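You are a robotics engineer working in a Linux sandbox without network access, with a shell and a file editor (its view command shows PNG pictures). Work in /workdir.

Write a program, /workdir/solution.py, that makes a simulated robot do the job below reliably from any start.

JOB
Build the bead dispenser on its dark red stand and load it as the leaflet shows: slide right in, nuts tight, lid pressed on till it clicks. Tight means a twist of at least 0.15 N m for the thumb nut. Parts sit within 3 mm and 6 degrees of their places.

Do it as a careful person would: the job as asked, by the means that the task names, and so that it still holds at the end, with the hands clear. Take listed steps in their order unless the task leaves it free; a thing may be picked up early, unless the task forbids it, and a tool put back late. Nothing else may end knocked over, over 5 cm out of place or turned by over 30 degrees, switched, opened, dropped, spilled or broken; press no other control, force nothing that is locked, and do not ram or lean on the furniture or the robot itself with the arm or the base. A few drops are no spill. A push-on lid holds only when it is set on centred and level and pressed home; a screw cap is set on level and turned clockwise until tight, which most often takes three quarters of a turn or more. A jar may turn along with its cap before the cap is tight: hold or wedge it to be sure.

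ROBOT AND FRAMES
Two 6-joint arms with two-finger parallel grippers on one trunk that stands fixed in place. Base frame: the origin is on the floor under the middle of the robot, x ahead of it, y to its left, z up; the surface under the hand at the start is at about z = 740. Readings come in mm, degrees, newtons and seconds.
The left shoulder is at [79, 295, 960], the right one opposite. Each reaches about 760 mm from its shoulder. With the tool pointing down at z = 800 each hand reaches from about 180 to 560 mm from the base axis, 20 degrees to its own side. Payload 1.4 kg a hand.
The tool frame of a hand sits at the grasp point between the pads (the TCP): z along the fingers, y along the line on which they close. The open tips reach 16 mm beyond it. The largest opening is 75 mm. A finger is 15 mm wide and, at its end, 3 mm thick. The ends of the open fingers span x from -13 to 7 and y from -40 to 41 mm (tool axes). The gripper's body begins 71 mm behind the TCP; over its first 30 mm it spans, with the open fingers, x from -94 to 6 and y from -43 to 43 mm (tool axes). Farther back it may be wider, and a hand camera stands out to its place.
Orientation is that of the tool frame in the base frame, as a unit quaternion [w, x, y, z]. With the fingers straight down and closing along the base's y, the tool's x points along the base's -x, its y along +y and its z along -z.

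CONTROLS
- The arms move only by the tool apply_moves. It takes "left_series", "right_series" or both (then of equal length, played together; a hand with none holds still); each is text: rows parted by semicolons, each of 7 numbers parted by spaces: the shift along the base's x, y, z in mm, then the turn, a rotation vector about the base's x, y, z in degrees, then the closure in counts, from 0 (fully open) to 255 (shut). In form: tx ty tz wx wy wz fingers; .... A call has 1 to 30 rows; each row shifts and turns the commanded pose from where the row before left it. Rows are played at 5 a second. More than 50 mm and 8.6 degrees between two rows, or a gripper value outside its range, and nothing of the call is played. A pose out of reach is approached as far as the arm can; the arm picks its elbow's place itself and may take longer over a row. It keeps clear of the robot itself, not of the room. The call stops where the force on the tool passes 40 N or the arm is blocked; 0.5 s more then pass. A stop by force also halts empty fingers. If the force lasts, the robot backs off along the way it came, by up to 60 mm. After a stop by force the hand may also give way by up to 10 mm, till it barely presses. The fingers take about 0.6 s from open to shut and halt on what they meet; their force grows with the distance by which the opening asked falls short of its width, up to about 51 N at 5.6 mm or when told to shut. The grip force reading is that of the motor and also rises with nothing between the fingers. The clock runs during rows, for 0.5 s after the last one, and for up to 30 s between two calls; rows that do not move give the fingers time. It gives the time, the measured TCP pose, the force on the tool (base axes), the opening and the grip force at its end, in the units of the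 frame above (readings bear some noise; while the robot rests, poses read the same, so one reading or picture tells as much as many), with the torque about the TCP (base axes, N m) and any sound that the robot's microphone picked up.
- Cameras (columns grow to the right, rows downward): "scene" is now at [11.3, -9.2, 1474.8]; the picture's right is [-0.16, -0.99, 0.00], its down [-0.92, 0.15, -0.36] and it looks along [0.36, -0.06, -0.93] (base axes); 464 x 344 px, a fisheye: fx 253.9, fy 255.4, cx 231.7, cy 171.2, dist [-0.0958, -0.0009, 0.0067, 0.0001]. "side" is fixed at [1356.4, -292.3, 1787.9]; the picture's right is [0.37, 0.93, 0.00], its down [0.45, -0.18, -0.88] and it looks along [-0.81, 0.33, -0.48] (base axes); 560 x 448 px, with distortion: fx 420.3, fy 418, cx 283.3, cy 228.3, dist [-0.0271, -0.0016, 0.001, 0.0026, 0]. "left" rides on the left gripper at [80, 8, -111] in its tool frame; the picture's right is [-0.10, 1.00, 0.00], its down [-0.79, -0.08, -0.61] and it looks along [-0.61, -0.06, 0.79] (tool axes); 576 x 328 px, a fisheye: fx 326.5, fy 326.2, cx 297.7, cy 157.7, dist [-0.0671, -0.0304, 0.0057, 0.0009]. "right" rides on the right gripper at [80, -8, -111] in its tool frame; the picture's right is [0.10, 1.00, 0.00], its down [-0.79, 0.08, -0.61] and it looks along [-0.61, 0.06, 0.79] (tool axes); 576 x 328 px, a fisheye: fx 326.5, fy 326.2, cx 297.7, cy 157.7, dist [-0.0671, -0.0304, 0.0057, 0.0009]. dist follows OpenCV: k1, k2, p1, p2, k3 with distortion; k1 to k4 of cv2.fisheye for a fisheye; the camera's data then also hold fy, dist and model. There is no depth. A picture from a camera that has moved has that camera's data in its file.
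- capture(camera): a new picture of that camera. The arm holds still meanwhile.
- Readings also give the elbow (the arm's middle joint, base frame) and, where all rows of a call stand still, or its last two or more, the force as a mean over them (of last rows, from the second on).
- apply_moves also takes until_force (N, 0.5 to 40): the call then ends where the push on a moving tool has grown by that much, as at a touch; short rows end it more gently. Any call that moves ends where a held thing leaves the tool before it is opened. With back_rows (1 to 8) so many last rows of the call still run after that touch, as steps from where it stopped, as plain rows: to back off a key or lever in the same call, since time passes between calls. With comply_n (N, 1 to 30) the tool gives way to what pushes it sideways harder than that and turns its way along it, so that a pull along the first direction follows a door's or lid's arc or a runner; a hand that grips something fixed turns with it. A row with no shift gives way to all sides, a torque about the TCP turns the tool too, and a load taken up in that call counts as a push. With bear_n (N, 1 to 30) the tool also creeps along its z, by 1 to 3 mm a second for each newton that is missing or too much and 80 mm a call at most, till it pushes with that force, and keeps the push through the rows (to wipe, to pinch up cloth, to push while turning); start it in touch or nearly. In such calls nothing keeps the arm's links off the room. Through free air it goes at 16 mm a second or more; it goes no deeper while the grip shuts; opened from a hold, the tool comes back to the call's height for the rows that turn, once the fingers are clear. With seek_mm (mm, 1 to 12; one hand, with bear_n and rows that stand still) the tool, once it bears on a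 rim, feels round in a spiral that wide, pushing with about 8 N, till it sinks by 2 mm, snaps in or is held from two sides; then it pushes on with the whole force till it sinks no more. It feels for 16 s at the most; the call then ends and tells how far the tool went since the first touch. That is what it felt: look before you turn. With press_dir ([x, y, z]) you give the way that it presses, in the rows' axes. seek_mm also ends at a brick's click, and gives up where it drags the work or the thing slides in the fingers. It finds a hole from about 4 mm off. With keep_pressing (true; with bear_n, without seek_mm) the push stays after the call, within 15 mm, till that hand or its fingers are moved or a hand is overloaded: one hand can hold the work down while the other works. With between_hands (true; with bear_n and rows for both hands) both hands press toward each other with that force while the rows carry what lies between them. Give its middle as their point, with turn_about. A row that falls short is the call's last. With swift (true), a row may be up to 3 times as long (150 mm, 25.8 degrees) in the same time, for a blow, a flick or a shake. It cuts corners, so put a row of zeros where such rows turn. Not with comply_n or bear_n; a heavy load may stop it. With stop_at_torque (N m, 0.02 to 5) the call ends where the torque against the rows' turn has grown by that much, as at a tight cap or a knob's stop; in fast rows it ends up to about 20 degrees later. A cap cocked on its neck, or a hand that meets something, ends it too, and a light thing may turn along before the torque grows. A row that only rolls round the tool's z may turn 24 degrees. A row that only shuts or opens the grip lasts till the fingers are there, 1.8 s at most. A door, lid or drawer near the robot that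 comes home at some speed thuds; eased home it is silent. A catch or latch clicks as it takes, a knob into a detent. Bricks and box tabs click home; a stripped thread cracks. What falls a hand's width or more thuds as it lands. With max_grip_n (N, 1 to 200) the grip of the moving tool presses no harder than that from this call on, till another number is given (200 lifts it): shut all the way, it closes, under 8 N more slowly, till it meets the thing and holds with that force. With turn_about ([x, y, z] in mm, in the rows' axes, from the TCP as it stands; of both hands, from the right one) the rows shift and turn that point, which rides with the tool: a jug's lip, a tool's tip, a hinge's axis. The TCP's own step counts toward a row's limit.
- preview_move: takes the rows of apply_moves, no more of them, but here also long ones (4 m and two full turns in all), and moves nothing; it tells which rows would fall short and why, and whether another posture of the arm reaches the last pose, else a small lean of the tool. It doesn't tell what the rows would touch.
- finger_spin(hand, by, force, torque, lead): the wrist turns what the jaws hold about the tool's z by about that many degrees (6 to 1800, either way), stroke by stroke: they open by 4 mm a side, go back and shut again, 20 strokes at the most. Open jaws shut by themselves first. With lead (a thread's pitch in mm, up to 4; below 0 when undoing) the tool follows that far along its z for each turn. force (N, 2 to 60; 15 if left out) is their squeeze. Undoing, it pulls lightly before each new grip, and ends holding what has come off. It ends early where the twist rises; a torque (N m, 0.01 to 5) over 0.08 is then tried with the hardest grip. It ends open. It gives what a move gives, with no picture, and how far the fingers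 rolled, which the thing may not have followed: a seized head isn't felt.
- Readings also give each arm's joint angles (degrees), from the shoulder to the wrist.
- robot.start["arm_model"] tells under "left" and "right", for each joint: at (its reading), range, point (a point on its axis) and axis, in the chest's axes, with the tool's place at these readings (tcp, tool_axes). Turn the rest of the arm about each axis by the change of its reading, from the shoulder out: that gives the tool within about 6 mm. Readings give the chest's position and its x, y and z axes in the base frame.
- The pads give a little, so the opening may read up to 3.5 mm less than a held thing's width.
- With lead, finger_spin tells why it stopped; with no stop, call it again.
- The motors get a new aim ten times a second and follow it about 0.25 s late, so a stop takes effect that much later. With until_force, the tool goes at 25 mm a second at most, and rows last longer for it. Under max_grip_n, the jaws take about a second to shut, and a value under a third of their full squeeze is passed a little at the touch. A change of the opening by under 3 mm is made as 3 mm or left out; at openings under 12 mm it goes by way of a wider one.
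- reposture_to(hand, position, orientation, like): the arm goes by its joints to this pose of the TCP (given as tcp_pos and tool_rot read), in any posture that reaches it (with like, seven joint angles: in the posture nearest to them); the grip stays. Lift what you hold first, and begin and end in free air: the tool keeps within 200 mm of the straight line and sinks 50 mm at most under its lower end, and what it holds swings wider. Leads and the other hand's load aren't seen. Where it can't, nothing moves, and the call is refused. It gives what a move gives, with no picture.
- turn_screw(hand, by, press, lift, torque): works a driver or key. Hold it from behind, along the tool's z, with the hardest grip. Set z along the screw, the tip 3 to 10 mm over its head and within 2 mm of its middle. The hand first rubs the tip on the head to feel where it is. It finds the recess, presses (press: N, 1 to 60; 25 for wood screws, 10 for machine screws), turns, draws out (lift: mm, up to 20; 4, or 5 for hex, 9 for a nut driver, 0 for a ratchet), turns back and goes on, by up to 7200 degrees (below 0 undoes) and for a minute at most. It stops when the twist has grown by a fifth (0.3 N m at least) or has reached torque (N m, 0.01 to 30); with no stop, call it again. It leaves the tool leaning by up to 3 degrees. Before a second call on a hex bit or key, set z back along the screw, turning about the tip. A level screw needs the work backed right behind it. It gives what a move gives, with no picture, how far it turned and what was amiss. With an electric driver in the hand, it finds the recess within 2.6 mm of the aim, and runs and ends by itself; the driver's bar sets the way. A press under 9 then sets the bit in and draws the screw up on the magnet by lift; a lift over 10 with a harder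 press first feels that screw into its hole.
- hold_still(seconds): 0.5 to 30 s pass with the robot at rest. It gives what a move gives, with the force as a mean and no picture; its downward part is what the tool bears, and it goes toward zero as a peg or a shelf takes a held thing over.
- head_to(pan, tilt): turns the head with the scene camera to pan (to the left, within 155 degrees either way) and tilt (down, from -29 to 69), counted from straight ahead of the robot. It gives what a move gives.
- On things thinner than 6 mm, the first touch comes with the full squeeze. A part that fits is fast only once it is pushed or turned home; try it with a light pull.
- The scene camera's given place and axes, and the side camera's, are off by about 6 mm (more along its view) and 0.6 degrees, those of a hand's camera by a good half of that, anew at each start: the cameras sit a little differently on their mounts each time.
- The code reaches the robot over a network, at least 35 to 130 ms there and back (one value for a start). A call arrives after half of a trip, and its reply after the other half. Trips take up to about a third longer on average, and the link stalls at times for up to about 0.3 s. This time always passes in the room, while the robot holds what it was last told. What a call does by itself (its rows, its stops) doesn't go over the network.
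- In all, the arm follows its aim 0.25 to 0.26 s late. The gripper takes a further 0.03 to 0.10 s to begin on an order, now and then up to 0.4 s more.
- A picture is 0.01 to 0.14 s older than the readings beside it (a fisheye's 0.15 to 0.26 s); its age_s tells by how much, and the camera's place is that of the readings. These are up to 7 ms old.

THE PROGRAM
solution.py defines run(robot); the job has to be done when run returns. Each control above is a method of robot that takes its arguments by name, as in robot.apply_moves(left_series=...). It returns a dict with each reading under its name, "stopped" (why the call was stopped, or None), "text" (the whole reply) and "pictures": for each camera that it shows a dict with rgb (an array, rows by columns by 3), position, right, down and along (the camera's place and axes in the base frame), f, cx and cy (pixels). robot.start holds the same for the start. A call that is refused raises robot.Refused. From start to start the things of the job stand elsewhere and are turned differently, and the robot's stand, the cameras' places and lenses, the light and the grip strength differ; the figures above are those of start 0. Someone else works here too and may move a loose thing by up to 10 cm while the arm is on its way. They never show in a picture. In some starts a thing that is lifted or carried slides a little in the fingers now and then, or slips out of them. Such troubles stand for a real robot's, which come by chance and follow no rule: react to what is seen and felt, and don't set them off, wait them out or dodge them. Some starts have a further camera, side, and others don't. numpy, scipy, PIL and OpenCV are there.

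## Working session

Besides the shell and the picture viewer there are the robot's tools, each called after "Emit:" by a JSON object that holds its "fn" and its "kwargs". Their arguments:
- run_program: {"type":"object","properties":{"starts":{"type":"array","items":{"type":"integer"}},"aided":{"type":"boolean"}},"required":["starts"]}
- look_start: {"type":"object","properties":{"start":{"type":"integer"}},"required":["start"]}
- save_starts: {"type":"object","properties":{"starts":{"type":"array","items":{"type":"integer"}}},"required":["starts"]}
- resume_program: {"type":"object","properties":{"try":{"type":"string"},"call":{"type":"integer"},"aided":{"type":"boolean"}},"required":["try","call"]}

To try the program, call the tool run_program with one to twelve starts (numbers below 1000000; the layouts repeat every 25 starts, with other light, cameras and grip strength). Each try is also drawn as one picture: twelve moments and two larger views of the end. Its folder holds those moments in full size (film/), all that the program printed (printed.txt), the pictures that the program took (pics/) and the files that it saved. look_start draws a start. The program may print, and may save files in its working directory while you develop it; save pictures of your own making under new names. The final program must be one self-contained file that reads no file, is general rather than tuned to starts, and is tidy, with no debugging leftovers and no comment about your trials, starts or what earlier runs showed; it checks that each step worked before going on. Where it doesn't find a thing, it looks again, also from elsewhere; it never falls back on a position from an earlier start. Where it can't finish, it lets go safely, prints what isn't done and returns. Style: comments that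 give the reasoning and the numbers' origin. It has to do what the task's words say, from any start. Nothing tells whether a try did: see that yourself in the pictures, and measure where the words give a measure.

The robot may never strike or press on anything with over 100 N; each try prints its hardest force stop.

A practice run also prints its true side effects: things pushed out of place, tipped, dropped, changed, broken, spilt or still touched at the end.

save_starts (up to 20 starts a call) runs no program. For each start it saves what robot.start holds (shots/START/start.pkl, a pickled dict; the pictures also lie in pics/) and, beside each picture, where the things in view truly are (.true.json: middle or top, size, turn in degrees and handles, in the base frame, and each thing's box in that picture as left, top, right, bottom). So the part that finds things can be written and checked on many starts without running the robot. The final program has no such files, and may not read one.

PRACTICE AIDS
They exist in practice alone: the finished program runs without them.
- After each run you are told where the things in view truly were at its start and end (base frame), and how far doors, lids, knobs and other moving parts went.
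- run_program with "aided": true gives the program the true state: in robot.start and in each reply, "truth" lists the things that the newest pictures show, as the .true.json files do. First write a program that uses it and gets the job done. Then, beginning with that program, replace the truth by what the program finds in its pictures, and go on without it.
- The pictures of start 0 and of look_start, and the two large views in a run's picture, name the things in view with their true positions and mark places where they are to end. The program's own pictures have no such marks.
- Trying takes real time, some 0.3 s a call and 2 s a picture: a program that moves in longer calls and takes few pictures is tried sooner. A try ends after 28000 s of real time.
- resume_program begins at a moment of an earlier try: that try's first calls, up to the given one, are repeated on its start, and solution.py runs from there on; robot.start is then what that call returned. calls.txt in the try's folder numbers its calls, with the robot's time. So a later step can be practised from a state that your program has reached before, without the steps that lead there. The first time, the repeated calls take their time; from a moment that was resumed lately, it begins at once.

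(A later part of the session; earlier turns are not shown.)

View /workdir/tmp/m.png

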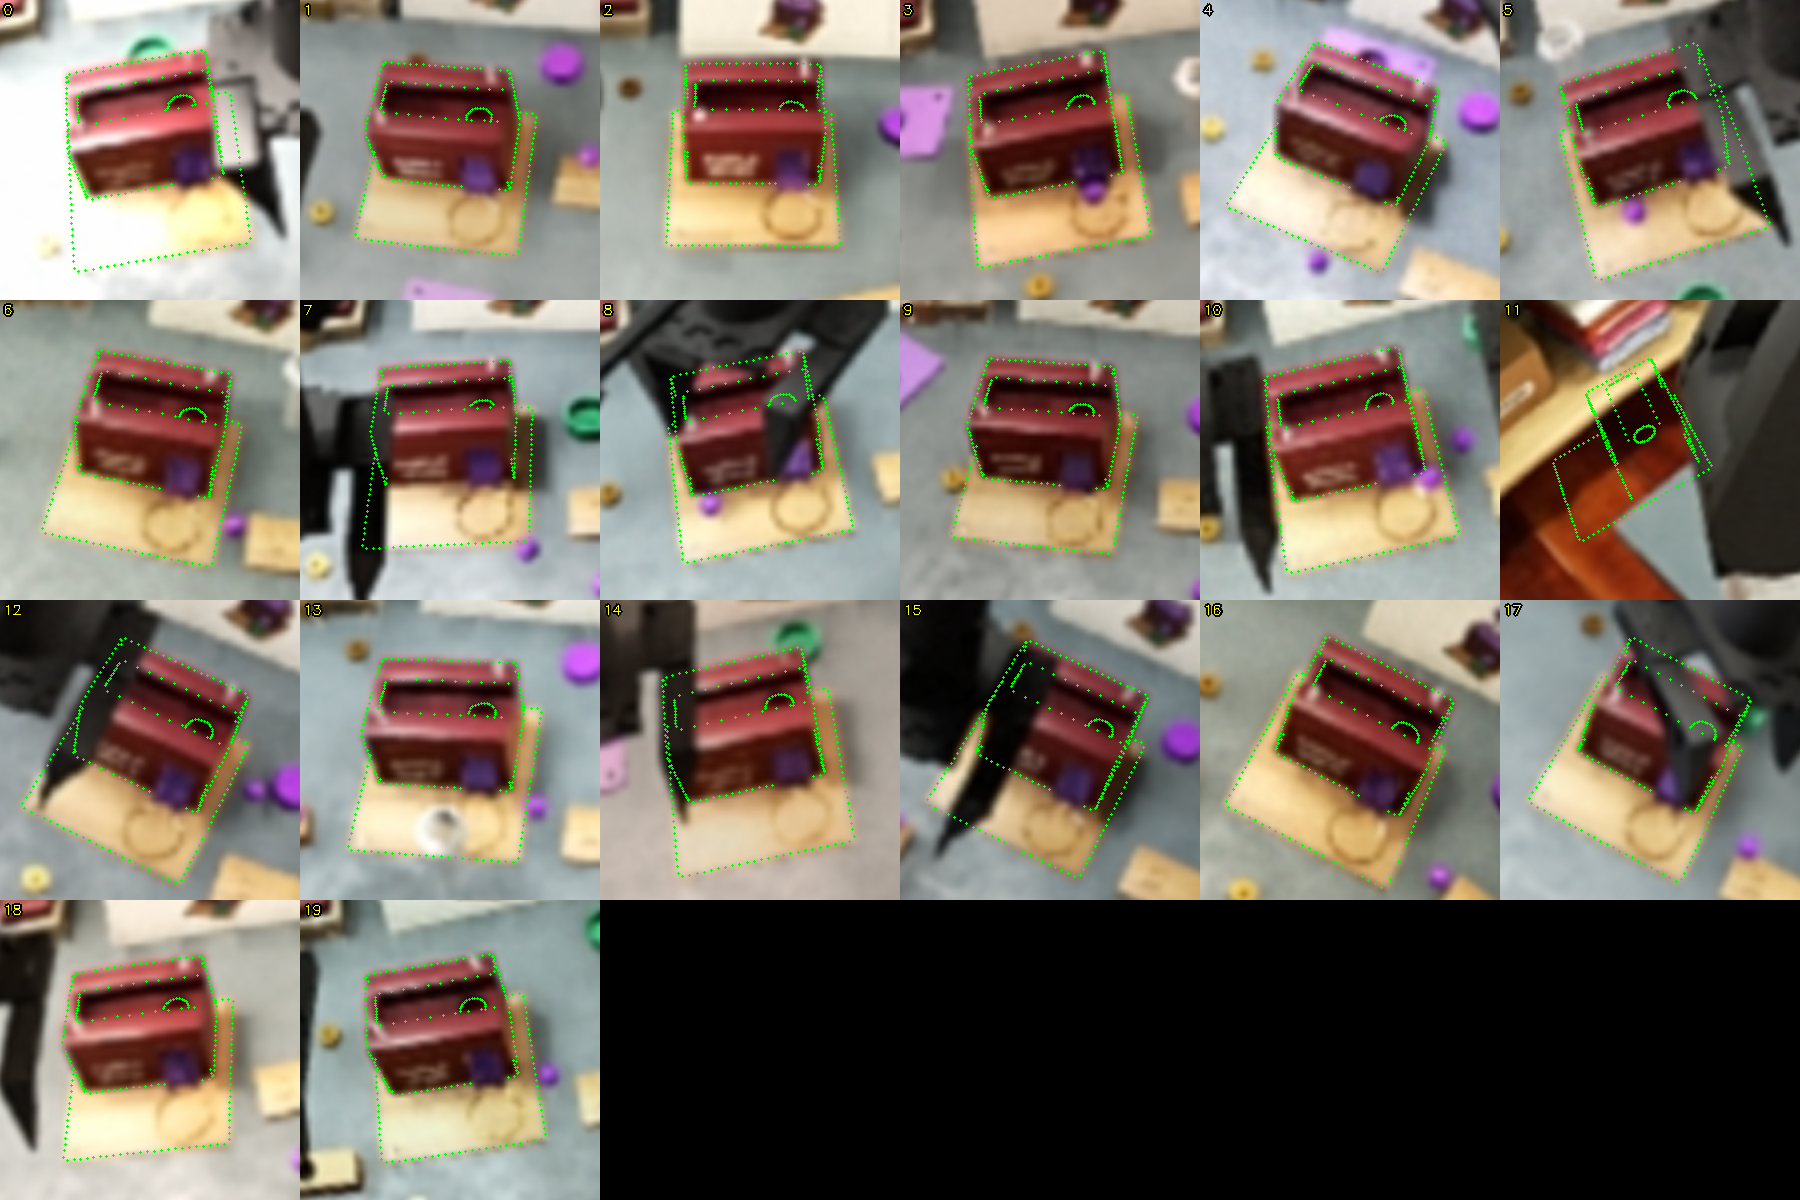

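```bash
cd /workdir; ls; wc src/*.py dev/*.py; cat src/a_geom.py
```

```text
dev
pics
runs
shots
solution.py
src
start0
tmp
  168   871  5900 src/a_geom.py
  205  1159  8273 src/b_shapes.py
  231  1508 11901 src/c_vision.py
   43    97  2501 dev/e1.py
   82   173  4427 dev/lib0.py
   32    94  1768 dev/tools.py
   98   216  5295 dev/vis0.py
  859  4118 40065 total
"""Builds the bead dispenser on its stand and loads it, in the leaflet's order.

Steps: slide, cover, two thumb nuts, catch cup, tube, three beads, lid.

The arms' readings are off by millimetres and degrees, while the fits have
about half a millimetre of play. So the stand, which is screwed to the table,
serves as a calibration target: every part is found, gripped and lined up by
fitting its outline in the hand cameras' pictures. The stand often lies beyond
the reach of a hand that points straight down, so grips lean; a part is set
down with the lean that it was picked up with and so stays level.

Units are mm and degrees. Poses are 4x4 matrices, in the base frame unless
said otherwise. The sizes of the stand, the parts and the hand were measured
by fitting their outlines in pictures from several sides.
"""
import itertools

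import cv2
import numpy as np
from scipy.spatial import ConvexHull
from scipy.spatial.transform import Rotation

TABLE = 740.0
UP = np.array([0.0, 0.0, 1.0])


# ------------------------------------------------------------------ geometry

def rot(vector):
    return Rotation.from_rotvec(np.radians(vector)).as_matrix()


def rotvec(R):
    return np.degrees(Rotation.from_matrix(R).as_rotvec())


def pose(p=(0, 0, 0), R=np.eye(3)):
    p, R = np.asarray(p, float), np.asarray(R, float)
    T = np.zeros(np.broadcast_shapes(p.shape[:-1], R.shape[:-2]) + (4, 4))
    T[..., :3, :3], T[..., :3, 3], T[..., 3, 3] = R, p, 1
    return T


def upright(p, yaw=0.0):
    return pose(p, rot(np.multiply.outer(yaw, UP)))


def inv(T):
    return np.linalg.inv(T)


def apply(T, points):
    return np.asarray(points, float) @ np.swapaxes(T[..., :3, :3], -1, -2) + (
        T[..., None, :3, 3] if T.ndim > 2 else T[:3, 3])


def shifted(T, by):
    return pose(by) @ T


def twist(x, centre):
    """A turn by x[3:] about `centre`, then a shift by x[:3]."""
    R = rot(x[3:])
    return pose(x[:3] + centre - R @ centre, R)


def difference(A, B):
    """The shift and the turn that take pose B to pose A."""
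    return np.r_[A[:3, 3] - B[:3, 3], rotvec(A[:3, :3] @ B[:3, :3].T)]


def yaw_of(T):
    return np.degrees(np.arctan2(T[1, 0], T[0, 0]))


def tilt_of(T):
    return np.degrees(np.arccos(np.clip(T[2, 2], -1, 1)))


def wrap(angle, period=360.0):
    return (angle + period / 2) % period - period / 2


def norm(v):
    return np.linalg.norm(v, axis=-1)


def ramp(x, zero, one):
    return np.clip((x - zero) / (one - zero), 0, 1)


# ---------------------------------------------------------------- kinematics
# Link sizes and joint ranges are those of robot.start["arm_model"], turned to
# all-zero readings. The "hand frame" has the tool's axes, but its origin is
# the pinch point, 8 mm beyond the TCP: the parts are only 13 to 20 mm high,
# and so they are held half way between the TCP and the fingertips.

SIDE = {"left": 1, "right": -1}
PINCH = pose([0, 0, 8.0])
JOINT_LOW = np.array([-148.0, -88, 2, -88, 2, -118])
JOINT_HIGH = np.array([173.0, 118, 175, 88, 178, 118])
UPPER_ARM, FOREARM, WRIST_LINK = 264.0, np.hypot(60, 245), 74.0
WRIST_IN_HAND = np.array([-44.0, 0, -174.3])


def shoulder(side):
    return np.array([60.0, 300.0 * SIDE[side], 960.0])


def forward(side, q):
    """The hand frame at joint angles q."""
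    s = SIDE[side]
    points = shoulder(side) + [[0, 0, 0], [20, 0, 0], [20, 0, 264], [-40, 0, 509],
                               [-40, 0, 583], [-40, 0, 583]]
    axes = np.array([[0, 0, -s], [0, 1, 0], [0, 1, 0], [0, 1, 0], [-s, 0, 0], [0, 1, 0]])
    T = np.eye(4)
    for point, R in zip(points, rot(axes * np.asarray(q)[:, None])):
        T = T @ pose(point - R @ point, R)
    R = np.array([[1.0, 0, 0], [0, 0, -s], [0, s, 0]])
    return T @ pose(points[5] - R @ WRIST_IN_HAND, R)


def joints(side, T):
    """Joint angles for one or many hand poses; NaN where out of reach."""
    x, z = T[..., :3, 0], T[..., :3, 2]
    wrist = T[..., :3, 3] + T[..., :3, :3] @ WRIST_IN_HAND - shoulder(side)
    azimuth = np.arctan2(wrist[..., 1], wrist[..., 0])
    out = np.stack([np.cos(azimuth), np.sin(azimuth), 0 * azimuth], -1)
    pitch = np.arctan2((z * out).sum(-1), z[..., 2]) % (2 * np.pi)
    sideways = np.arcsin(np.clip((z * np.cross(UP, out)).sum(-1), -1, 1))
    r = norm(wrist[..., :2]) - 20 - WRIST_LINK * np.sin(pitch)
    h = wrist[..., 2] - WRIST_LINK * np.cos(pitch)
    c = (r * r + h * h - UPPER_ARM ** 2 - FOREARM ** 2) / (2 * UPPER_ARM * FOREARM)
    bend = np.arccos(np.where(np.abs(c) <= 1, c, np.nan))
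    q2 = np.arctan2(r, h) - np.arctan2(FOREARM * np.sin(bend), UPPER_ARM + FOREARM * np.cos(bend))
    q3 = bend + np.arctan2(60, 245)
    x0 = out * np.cos(pitch)[..., None] - UP * np.sin(pitch)[..., None]
    roll = np.arctan2((x * np.cross(z, x0)).sum(-1), (x * x0).sum(-1))
    s = SIDE[side]
    return np.degrees(np.stack([-s * azimuth, q2, q3, pitch - q2 - q3,
                                np.pi / 2 + s * sideways, -s * roll], -1))


def slack(side, T):
    """Degrees left to the nearest joint limit; -99 where out of reach.

    The elbow is straight at 14 degrees. Its bend counts by a third, as the
    last 20 degrees of it add only 8 mm of reach.
    """
    q = joints(side, T)
    room = np.minimum(q - JOINT_LOW, JOINT_HIGH - q).min(-1)
    return np.nan_to_num(np.minimum(room, (q[..., 2] - 14) / 3), nan=-99)


def hand_at(point, yaw, lean):
    """Hand pose with level jaws, fingers leaning from straight down toward `yaw`."""
    yaw, lean = np.broadcast_arrays(np.asarray(yaw, float), np.asarray(lean, float))
    turn = rot(np.multiply.outer(yaw, UP)) @ rot(np.multiply.outer(lean, [0, -1.0, 0]))
    return pose(point, turn @ np.diag([-1.0, 1, -1]))


def bearing(side, point):
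    d = np.asarray(point)[:2] - shoulder(side)[:2]
    return np.degrees(np.arctan2(d[1], d[0]))


def radius(side, point):
    return norm(np.asarray(point)[..., :2] - shoulder(side)[:2])
```

```bash
cd /workdir; cat src/b_shapes.py; cat src/c_vision.py
```

```text
# -------------------------------------------------------------------- shapes
# A shape is a set of convex solids, each of one colour, and of edges. Edge
# samples are rows of point, tangent and a flag: a crease (1) shows even with
# the same colour on both sides; other edges count only where colours differ.

NOTHING, RED, WOOD, PURPLE, GREEN, DARK, BRASS, WHITE, CLEAR, HAND = range(10)
FACETS = 24


def solid(planes):
    """Pads a convex solid's planes (outward normal, offset) to a common count."""
    planes = np.asarray(planes, float)
    return planes[np.minimum(np.arange(FACETS + 2), len(planes) - 1)]


def box(x0, x1, y0, y1, z0, z1):
    return solid([[-1, 0, 0, x0], [1, 0, 0, -x1], [0, -1, 0, y0],
                  [0, 1, 0, -y1], [0, 0, -1, z0], [0, 0, 1, -z1]])


def cylinder(r, z0, z1, x=0.0, y=0.0):
    a = np.arange(FACETS) * 2 * np.pi / FACETS
    c, s = np.cos(a), np.sin(a)
    return solid(np.vstack([np.c_[c, s, 0 * a, -0.996 * r - c * x - s * y],
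                            [[0, 0, -1, z0], [0, 0, 1, -z1]]]))


def hull(points):
    return solid(np.unique(ConvexHull(points).equations.round(5), axis=0))


def line(a, b, n, trim=3.0, crease=0):
    a, b = np.array(a, float), np.array(b, float)
    t = (b - a) / norm(b - a)
    along = np.linspace(trim, norm(b - a) - trim, n)
    return np.c_[a + along[:, None] * t, np.tile([*t, crease], (n, 1))]


def outline(corners, z, trim=3.0, crease=0):
    sides = zip(corners, corners[1:] + corners[:1])
    return np.vstack([line((*a, z), (*b, z), 3 + int(norm(np.subtract(a, b)) / 7), trim, crease)
                      for a, b in sides])


def corners_of(x0, x1, y0, y1):
    return [(x0, y0), (x1, y0), (x1, y1), (x0, y1)]


def circle(r, z, x=0.0, y=0.0, n=36, crease=0):
    a = np.arange(n) * 2 * np.pi / n
    c, s = np.cos(a), np.sin(a)
    return np.c_[x + r * c, y + r * s, z + 0 * a, -s, c, 0 * a, crease + 0 * a]


class Shape:
    """Solids and edges in a frame of their own, with z = 0 at the underside."""

    def __init__(self):
        self.solids, self.colours, self.edges, self.rounds, self.ball = [], [], [], [], None

    def block(self, colour, x0, x1, y0, y1, z0, z1, trim=3.0):
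        self.add(colour, box(x0, x1, y0, y1, z0, z1))
        corners = corners_of(x0, x1, y0, y1)
        self.edges += [outline(corners, z0, trim), outline(corners, z1, trim)]
        if z1 - z0 > 15:
            self.edges += [line((*c, z0), (*c, z1), int((z1 - z0) / 5)) for c in corners]
        return self

    def round(self, colour, r, z0, z1, x=0.0, y=0.0, crease=0):
        self.add(colour, cylinder(r, z0, z1, x, y))
        n = 40 if r > 9 else 20
        self.edges += [circle(r, z0, x, y, n, crease), circle(r, z1, x, y, n, crease)]
        self.rounds.append((r, z0, z1, x, y))
        return self

    def hole(self, r, z, x=0.0, y=0.0):
        self.edges.append(circle(r, z, x, y, 28 if r > 9 else 12))
        return self.add(DARK, cylinder(r, z - 0.1, z + 0.05, x, y))

    def add(self, colour, planes):
        self.solids.append(planes)
        self.colours.append(colour)
        return self

    def joined(self, other, offset):
        """This shape with another one set on it."""
        new = Shape()
        new.solids = self.solids + [s @ pose(-np.array(offset)) for s in other.solids]
        new.colours = self.colours + other.colours
        new.edges = self.edges + [e + [*offset, 0, 0, 0, 0] for e in other.edges]
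        x, y, z = offset
        new.rounds = self.rounds + [np.add(r, (0, z, z, x, y)) for r in other.rounds]
        return new

    def seen_from(self, eye):
        """Edge samples and solids; round things' flanks depend on the viewpoint."""
        edges, solids, colours = list(self.edges), list(self.solids), list(self.colours)
        for r, z0, z1, x, y in self.rounds:
            d = eye[:2] - [x, y]
            spread = np.arccos(min(1.0, r / max(norm(d), 1e-6)))
            for a in np.arctan2(d[1], d[0]) + np.array([spread, -spread]):
                foot = (x + r * np.cos(a), y + r * np.sin(a))
                edges.append(line((*foot, z0), (*foot, z1), 2 + int((z1 - z0) / 4), 1.0))
        if self.ball:
            # A ball looks like a disc that faces the eye.
            r = self.ball
            d = norm(eye - r * UP)
            z = (eye - r * UP) / d
            x = np.cross(z, [0.6, 0.8, 0.0])
            x /= norm(x)
            T = pose(r * UP + z * r * r / d, np.c_[x, np.cross(z, x), z])
            rim = circle(r * np.sqrt(1 - (r / d) ** 2), 0)
            edges.append(np.c_[apply(T, rim[:, :3]), rim[:, 3:6] @ T[:3, :3].T, rim[:, 6]])
            solids.append(cylinder(r, -0.1, 0.1) @ inv(T))
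            colours.append(PURPLE)
        return np.vstack(edges), np.array(solids), np.array(colours)


# The stand's frame: origin on the table under the middle of the block, x along
# the channel toward its open end, y away from the side with the chute.
BOARD_TOP, CHANNEL_FLOOR, BLOCK_TOP, COVER_TOP, STUD_TOP = 4.0, 60.0, 81.7, 87.7, 100.0
STUDS = ((45.0, 28.0), (-45.0, -28.0))
RING = (34.0, -76.0)


def stand_shape():
    s = Shape()
    s.add(WOOD, box(-75, 75, -107.8, 49.8, 0, BOARD_TOP))
    s.edges.append(outline(corners_of(-75, 75, -107.8, 49.8), BOARD_TOP, 4))
    s.add(RED, box(-59.8, 59.8, -39.8, 39.8, BOARD_TOP, CHANNEL_FLOOR))
    for wall in ((-59.8, 59.8, -39.8, -17.5), (-59.8, 59.8, 17.5, 39.8), (-59.8, -50.3, -20, 20)):
        s.add(RED, box(*wall, CHANNEL_FLOOR, BLOCK_TOP))
    corners = corners_of(-59.8, 59.8, -39.8, 39.8)
    channel = [(59.8, 17.5), (-50.3, 17.5), (-50.3, -17.5), (59.8, -17.5)]
    s.edges += [outline(corners, BOARD_TOP, 4), outline(corners, BLOCK_TOP - 0.2)]
    s.edges += [line((*a, BLOCK_TOP - 0.2), (*b, BLOCK_TOP - 0.2), 10, 4, crease=1)
                for a, b in zip(channel, channel[1:])]
    s.edges += [line((*c, BOARD_TOP), (*c, BLOCK_TOP), 14, 4) for c in corners]
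    s.add(PURPLE, box(20.5, 47.5, -53, -30, BOARD_TOP, 30))
    return s.hole(11.6, CHANNEL_FLOOR, 34.0)


def slide_shape():
    s = Shape().block(WOOD, -67.4, 67.4, -16.9, 16.9, 0, 21.4).hole(11.3, 21.4, -17.5)
    return s.round(PURPLE, 7.9, 27, 35.5, 56.5).add(PURPLE, cylinder(6.5, 21.4, 37, 56.5))


def cover_shape():
    s = Shape().block(PURPLE, -58, 58, -40, 40, 0, 6, trim=8).round(PURPLE, 17.5, 6, 20.7)
    for x, y in STUDS:
        s.hole(3.2, 6, x, y)
    return s.hole(14.1, 20.7)


def nut_shape():
    return Shape().round(BRASS, 11, 4.3, 13.7).add(BRASS, cylinder(7.5, 0, 4.3)).hole(3.1, 13.7)


def cup_shape():
    s = Shape().round(GREEN, 22, 0, 18.6)
    s.edges.append(circle(19.3, 18.6, n=24, crease=1))
    return s


def tube_shape():
    s = Shape().round(CLEAR, 13.7, 0, 66).round(WHITE, 20, 68, 74).round(WHITE, 18, 74, 81.7)
    s.edges.append(circle(15.5, 81.7, crease=1))
    return s


def bead_shape():
    s = Shape()
    s.ball = 10.0
    return s


def finger_shape(opening):
    """The fingers' outline from the hand camera, in the hand frame."""
    s = Shape()
    for side in (1, -1):
        def at(x, out, z):
            return x, side * (opening / 2 + out), z - PINCH[2, 3]
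        s.edges += [line(at(6.6, 2.6, 12.4), at(6.6, 5.4, -3), 10, 0, 1),
                    line(at(6.6, 6.85, -12), at(6.6, 11.6, -24), 6, 0, 1),
                    line(at(-19.85, 0.6, 0), at(-33.8, 0.6, -22), 12, 0, 1),
                    line(at(6.1, 0.6, 13.9), at(6.1, 1.2, 13.9), 4, 0, 1)]
    return s.add(HAND, box(0, 1, 0, 1, -400, -399))


def hand_solids(opening):
    """What the hand hides from its own camera, 1.5 mm larger all round."""
    solids = [box(-94, 8.5, -70, 70, -110, -62)]
    profile = ((8.5, -1.2, 17), (8.5, 4, 17), (-5, -1.2, 17), (-5, 4, 17), (-21, -1.2, 1),
               (8.5, -1.2, -60), (8.5, 24, -60), (8.5, 22, -40), (-62, -1.2, -60), (-62, 22, -60))
    for side in (1, -1):
        solids.append(hull([(x, side * (opening / 2 + out), z - PINCH[2, 3])
                            for x, out, z in profile]))
    return np.array(solids)


SHAPES = {"slide": slide_shape(), "cover": cover_shape(), "nut": nut_shape(), "cup": cup_shape(),
          "tube": tube_shape(), "bead": bead_shape(), "lid": Shape().round(PURPLE, 20.8, 0, 12.6),
          "rest": Shape().block(WOOD, -75, 75, -25, 25, 0, 12)}


# -------------------------------------------------------------------- vision

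def first_hits(rays, solids, colours):
    """Colour and distance of what each unit ray from the origin meets first."""
    slope = (rays @ solids[:, :, :3].reshape(-1, 3).T).reshape(len(rays), *solids.shape[:2])
    slope[np.abs(slope) < 1e-9] = 1e-9
    t = -solids[:, :, 3] / slope
    enter = np.where(slope < 0, t, 0).max(2)
    distance = np.where(enter < np.where(slope > 0, t, np.inf).min(2), enter, np.inf)
    nearest = distance.min(1)
    return np.where(np.isfinite(nearest), colours[distance.argmin(1)], NOTHING), nearest


def sample(image, uv, how=cv2.INTER_LINEAR):
    uv = uv.astype(np.float32)
    return cv2.remap(image, uv[..., 0], uv[..., 1], how, borderMode=cv2.BORDER_REPLICATE)


class Lens:
    """The fisheye model of the head and hand cameras, in camera axes."""

    def __init__(self, picture):
        self.f = np.array([picture["f"], picture.get("fy", picture["f"])])
        self.centre = np.array([picture["cx"], picture["cy"]])
        self.k = np.r_[np.asarray(picture.get("dist", [0] * 4), float)[3::-1], 1.0]
        self.size = np.array(picture["rgb"].shape[1::-1])

    def project(self, points):
        r = np.maximum(norm(points[..., :2]), 1e-9)
        angle = np.minimum(np.arctan2(r, points[..., 2]), 1.25)
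        scale = angle * np.polyval(self.k, angle ** 2) / r
        return self.centre + self.f * points[..., :2] * scale[..., None]

    def rays(self, uv):
        xy = (uv - self.centre) / self.f
        angle = d = np.maximum(norm(xy), 1e-9)
        for _ in range(10):
            angle = np.minimum(d / np.polyval(self.k, angle ** 2), 1.3)
        return np.concatenate([xy * (np.sin(angle) / d)[..., None], np.cos(angle)[..., None]], -1)

    def shows(self, points, border=4):
        # Beyond 58 degrees off the axis the lens is dark and smeared.
        uv = self.project(points)
        return (((uv > border) & (uv < self.size - 1 - border)).all(-1)
                & (points[..., 2] > np.cos(np.radians(58)) * norm(points)))


def camera_pose(picture):
    u, _, v = np.linalg.svd(np.array([picture["right"], picture["down"], picture["along"]]).T)
    return pose(picture["position"], u @ v)


class Fit:
    """A fitted pose, the share of the outline that was found, and its covariance."""

    def __init__(self, T, score=0.0, count=0, cov=None):
        self.T, self.score, self.count, self.cov = T, score, count, cov


class View:
    """One picture, with its camera's pose and the solids that block its sight."""

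    # Brightness, red against green and blue against yellow. Colour counts for
    # more than brightness, so that shadows make weaker edges than things do.
    MIX = np.array([[0.33, 0.33, 0.33], [0.9, -0.9, 0], [-0.45, -0.45, 0.9]], np.float32)

    def __init__(self, picture, T, hand=None, opening=0.0):
        self.lens, self.T, self.hand, self.opening = Lens(picture), T, hand, opening
        self.rgb = cv2.GaussianBlur(picture["rgb"].astype(np.float32) / 255, (0, 0), 0.6)
        self.mixed = self.rgb @ self.MIX.T
        hue, saturation, value = cv2.split(cv2.cvtColor(self.rgb, cv2.COLOR_RGB2HSV))
        self.vivid = saturation * value / (value + 0.04)

        def tint(middle, half, pale, full):
            return ramp(np.abs(wrap(hue - middle)), half + 10, half) * ramp(self.vivid, pale, full)

        # How much each pixel looks like each colour. Hues hold under any light;
        # glare only makes things paler. White and clear things have no map.
        self.looks = np.zeros((HAND + 1,) + hue.shape, np.float32)
        self.looks[RED] = tint(351, 13, 0.2, 0.42)
        self.looks[WOOD] = self.looks[BRASS] = tint(38, 16, 0.12, 0.32)
        self.looks[PURPLE] = tint(278, 24, 0.08, 0.26)
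        self.looks[GREEN] = tint(140, 28, 0.2, 0.42)
        self.looks[DARK] = -np.log(self.mixed[..., 0] + 0.05) / 0.8

    def move_to(self, T):
        """Takes T as the camera's pose; the hand goes along."""
        if self.hand is not None:
            self.hand = T @ inv(self.T) @ self.hand
        self.T = T

    def blockers(self, others=()):
        """Solids in camera axes: the hand's own and those of (shape, pose) pairs."""
        found = [np.zeros((0, FACETS + 2, 4))]
        if self.hand is not None:
            found.append(hand_solids(self.opening) @ inv(self.hand) @ self.T)
        for shape, T in others:
            found.append(shape.seen_from((inv(T) @ self.T)[:3, 3])[1] @ inv(T) @ self.T)
        return np.concatenate(found)

    def scene(self, shape, T, blockers):
        """A shape's edges (own frame) and all solids (camera axes) with colours."""
        local = inv(T) @ self.T
        edges, solids, colours = shape.seen_from(local[:3, 3])
        return edges, np.concatenate([solids @ local, blockers]), np.r_[colours, [HAND] * len(blockers)].astype(int)

    def in_picture(self, edges, T):
        """Pixels and pixel normals of edge samples."""
        local = inv(self.T) @ T
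        uv = self.lens.project(apply(local, edges[:, :3]))
        along = self.lens.project(apply(local, edges[:, :3] + 0.5 * edges[:, 3:6])) - uv
        return uv, along[:, ::-1] * [1, -1] / (norm(along)[:, None] + 1e-9)

    def visible_edges(self, shape, T, blockers):
        """The edge samples in sight, and the colours due on their two sides."""
        edges, solids, colours = self.scene(shape, T, blockers)
        points = apply(inv(self.T) @ T, edges[:, :3])
        keep = self.lens.shows(points)
        edges, points = edges[keep], points[keep]
        uv, normal = self.in_picture(edges, T)
        rays = self.lens.rays(np.concatenate([uv - 0.9 * normal, uv + 0.9 * normal]))
        sides, distance = (a.reshape(2, -1) for a in first_hits(rays, solids, colours))
        # In sight means that on one side at least nothing lies in front of it.
        keep = (distance.max(0) > norm(points) - 2.5) & (sides != HAND).all(0)
        keep &= (sides[0] != sides[1]) | (edges[:, 6] > 0)
        return edges[keep], sides[:, keep]

    def find_edges(self, uv, normal, sides, spread):
        """Offset along its normal, in pixels, of the likeliest edge; and its weight."""
        reach = np.ceil(2.5 * spread + 3)
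        steps = np.arange(-reach, reach + 0.1, 0.5)
        grid = uv[:, None] + steps[:, None] * normal[:, None]
        along = 1.2 * (normal[:, ::-1] * [1, -1])[:, None]
        profile = sum(sample(self.mixed, grid + k * along, cv2.INTER_CUBIC) for k in (-1, 0, 1)) / 3
        strength = norm(profile[:, 6:-2] - profile[:, 2:-6])
        strength /= 0.7 * profile[..., 0].mean(1, keepdims=True) + 0.15
        # An edge is likelier where the expected colours lie on the expected sides.
        agree = np.zeros_like(strength)
        for colour in set(sides.ravel()) - {NOTHING, WHITE, CLEAR}:
            look = sample(self.looks[colour], grid)
            sign = (sides[1] == colour).astype(float) - (sides[0] == colour)
            agree += sign[:, None] * (look[:, 8:] - look[:, :-8])
        plain = (sides[0] == sides[1]) | np.isin(sides, (WHITE, CLEAR, BRASS)).any(0)
        agree = np.clip(2 * agree + np.where(plain, 0.7, 0.25)[:, None], 0, 1)
        steps, inner = steps[5:-5], strength[:, 1:-1]
        peak = (inner >= strength[:, :-2]) & (inner > strength[:, 2:])
        merit = peak * ramp(inner, 0.02, 0.4) ** 0.5 * agree[:, 1:-1] * np.exp(-0.5 * (steps / spread) ** 2)
        i, j = np.arange(len(uv)), merit.argmax(1)
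        a, b, c = strength[i, j], strength[i, j + 1], strength[i, j + 2]
        weight = ramp(b, 0.03, 0.12) * agree[i, j + 1] * (merit[i, j] > 0)
        offset = steps[j] + 0.25 * (a - c) / np.minimum(a - 2 * b + c, -1e-6)
        return np.where(weight > 0, offset, 0), weight

    def fit(self, shape, T0, doubt, others=(), spread=4.0, centre=None):
        """Fits a shape's outline, starting at the pose T0.

        `doubt` gives the standard deviations of T0 along and about the base
        axes (turning about `centre`), `spread` the likely error in pixels.
        """
        centre = T0[:3, 3] if centre is None else centre
        blockers, prior = self.blockers(others), np.diag(1 / np.square(doubt))
        x, T = np.zeros(6), T0
        spreads = [s for s in (16, 11, 8, 5.5, 4, 3, 2) if s <= spread] + [1.5, 1.2, 1.0]
        for k, s in enumerate(spreads):
            if k % 3 == 0 or k == len(spreads) - 1:
                edges, sides = self.visible_edges(shape, T, blockers)
            if len(edges) < 8:
                return Fit(T0)
            uv, normal = self.in_picture(edges, T)
            offset, weight = self.find_edges(uv, normal, sides, s)
            points, to_camera = apply(T, edges[:, :3]), inv(self.T)
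            moves = [np.broadcast_to(a, points.shape) for a in np.eye(3)]
            moves += [np.cross(np.radians(a), points - centre - x[:3]) for a in np.eye(3)]
            J = np.stack([((self.lens.project(apply(to_camera, points + 0.01 * m)) - uv) * normal).sum(1)
                          for m in moves], 1) / 0.01
            step = np.zeros(6)
            for k in range(5):
                # Cauchy weights let stray edges fade; a sample is good to about s pixels.
                w = weight / (1 + ((offset - J @ step) / ((0.5 if k else 2) * s)) ** 2) / s ** 2
                H = J.T @ (J * w[:, None]) + prior
                step = np.linalg.solve(H, J.T @ (w * offset) - prior @ x)
            x = x + step
            T = twist(x, centre) @ T0
        score = (weight * (np.abs(offset - J @ step) < 0.9)).mean()
        return Fit(T, score, len(edges), np.linalg.inv(H))

    def fit_around(self, shape, T0, doubt, shifts, others=(), spread=4.0, centre=None):
        """The best of the fits that start `shifts` mm to either side across the line of sight."""
        best = Fit(T0)
        for a, b in sorted(itertools.product(shifts, shifts), key=norm):
            start = shifted(T0, self.T[:3, :2] @ [a, b])
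            found = self.fit(shape, start, doubt, others, spread, centre)
            if found.score * found.count ** 0.5 > 1.03 * best.score * best.count ** 0.5:
                best = found
            if best.score > 0.8:
                break
        return best

    def colour_match(self, shape, T, colour, others=()):
        """How much the shape's visible area looks like `colour`, how much the band
        around it does, and which share of the area is in sight."""
        edges, solids, colours = self.scene(shape, T, self.blockers(others))
        points = apply(inv(self.T) @ T, edges[:, :3])
        uv = self.lens.project(points)
        low, high = uv.min(0), uv.max(0)
        pad = 0.12 * (high - low).max() + 2
        grid = np.stack(np.meshgrid(*np.linspace(low - pad, high + pad, 26).T), -1)
        rays = self.lens.rays(grid.reshape(-1, 2))
        own = colours != HAND
        whole = first_hits(rays, solids[own], colours[own])[0]
        seen = np.where(self.lens.shows(rays, 1), first_hits(rays, solids, colours)[0], HAND)
        look = sample(self.looks[colour], grid).ravel()
        inside, outside = seen == colour, seen == NOTHING
        return (look[inside].sum() / max(inside.sum(), 1), look[outside].sum() / max(outside.sum(), 1),
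                inside.sum() / max((whole == colour).sum(), 1))

    def sees(self, points, others=()):
        points = apply(inv(self.T), points)
        blockers = self.blockers(others)
        free = self.lens.shows(points)
        if len(blockers):
            hit = first_hits(points / norm(points)[:, None], blockers, np.full(len(blockers), HAND))[1]
            free &= hit > norm(points) - 2
        return free

    def on_level(self, uv, z):
        """Where the pixels' rays meet the level z."""
        rays = self.lens.rays(np.asarray(uv, float)) @ self.T[:3, :3].T
        return self.T[:3, 3] + rays * ((z - self.T[2, 3]) / np.minimum(rays[..., 2:], -1e-3))
```

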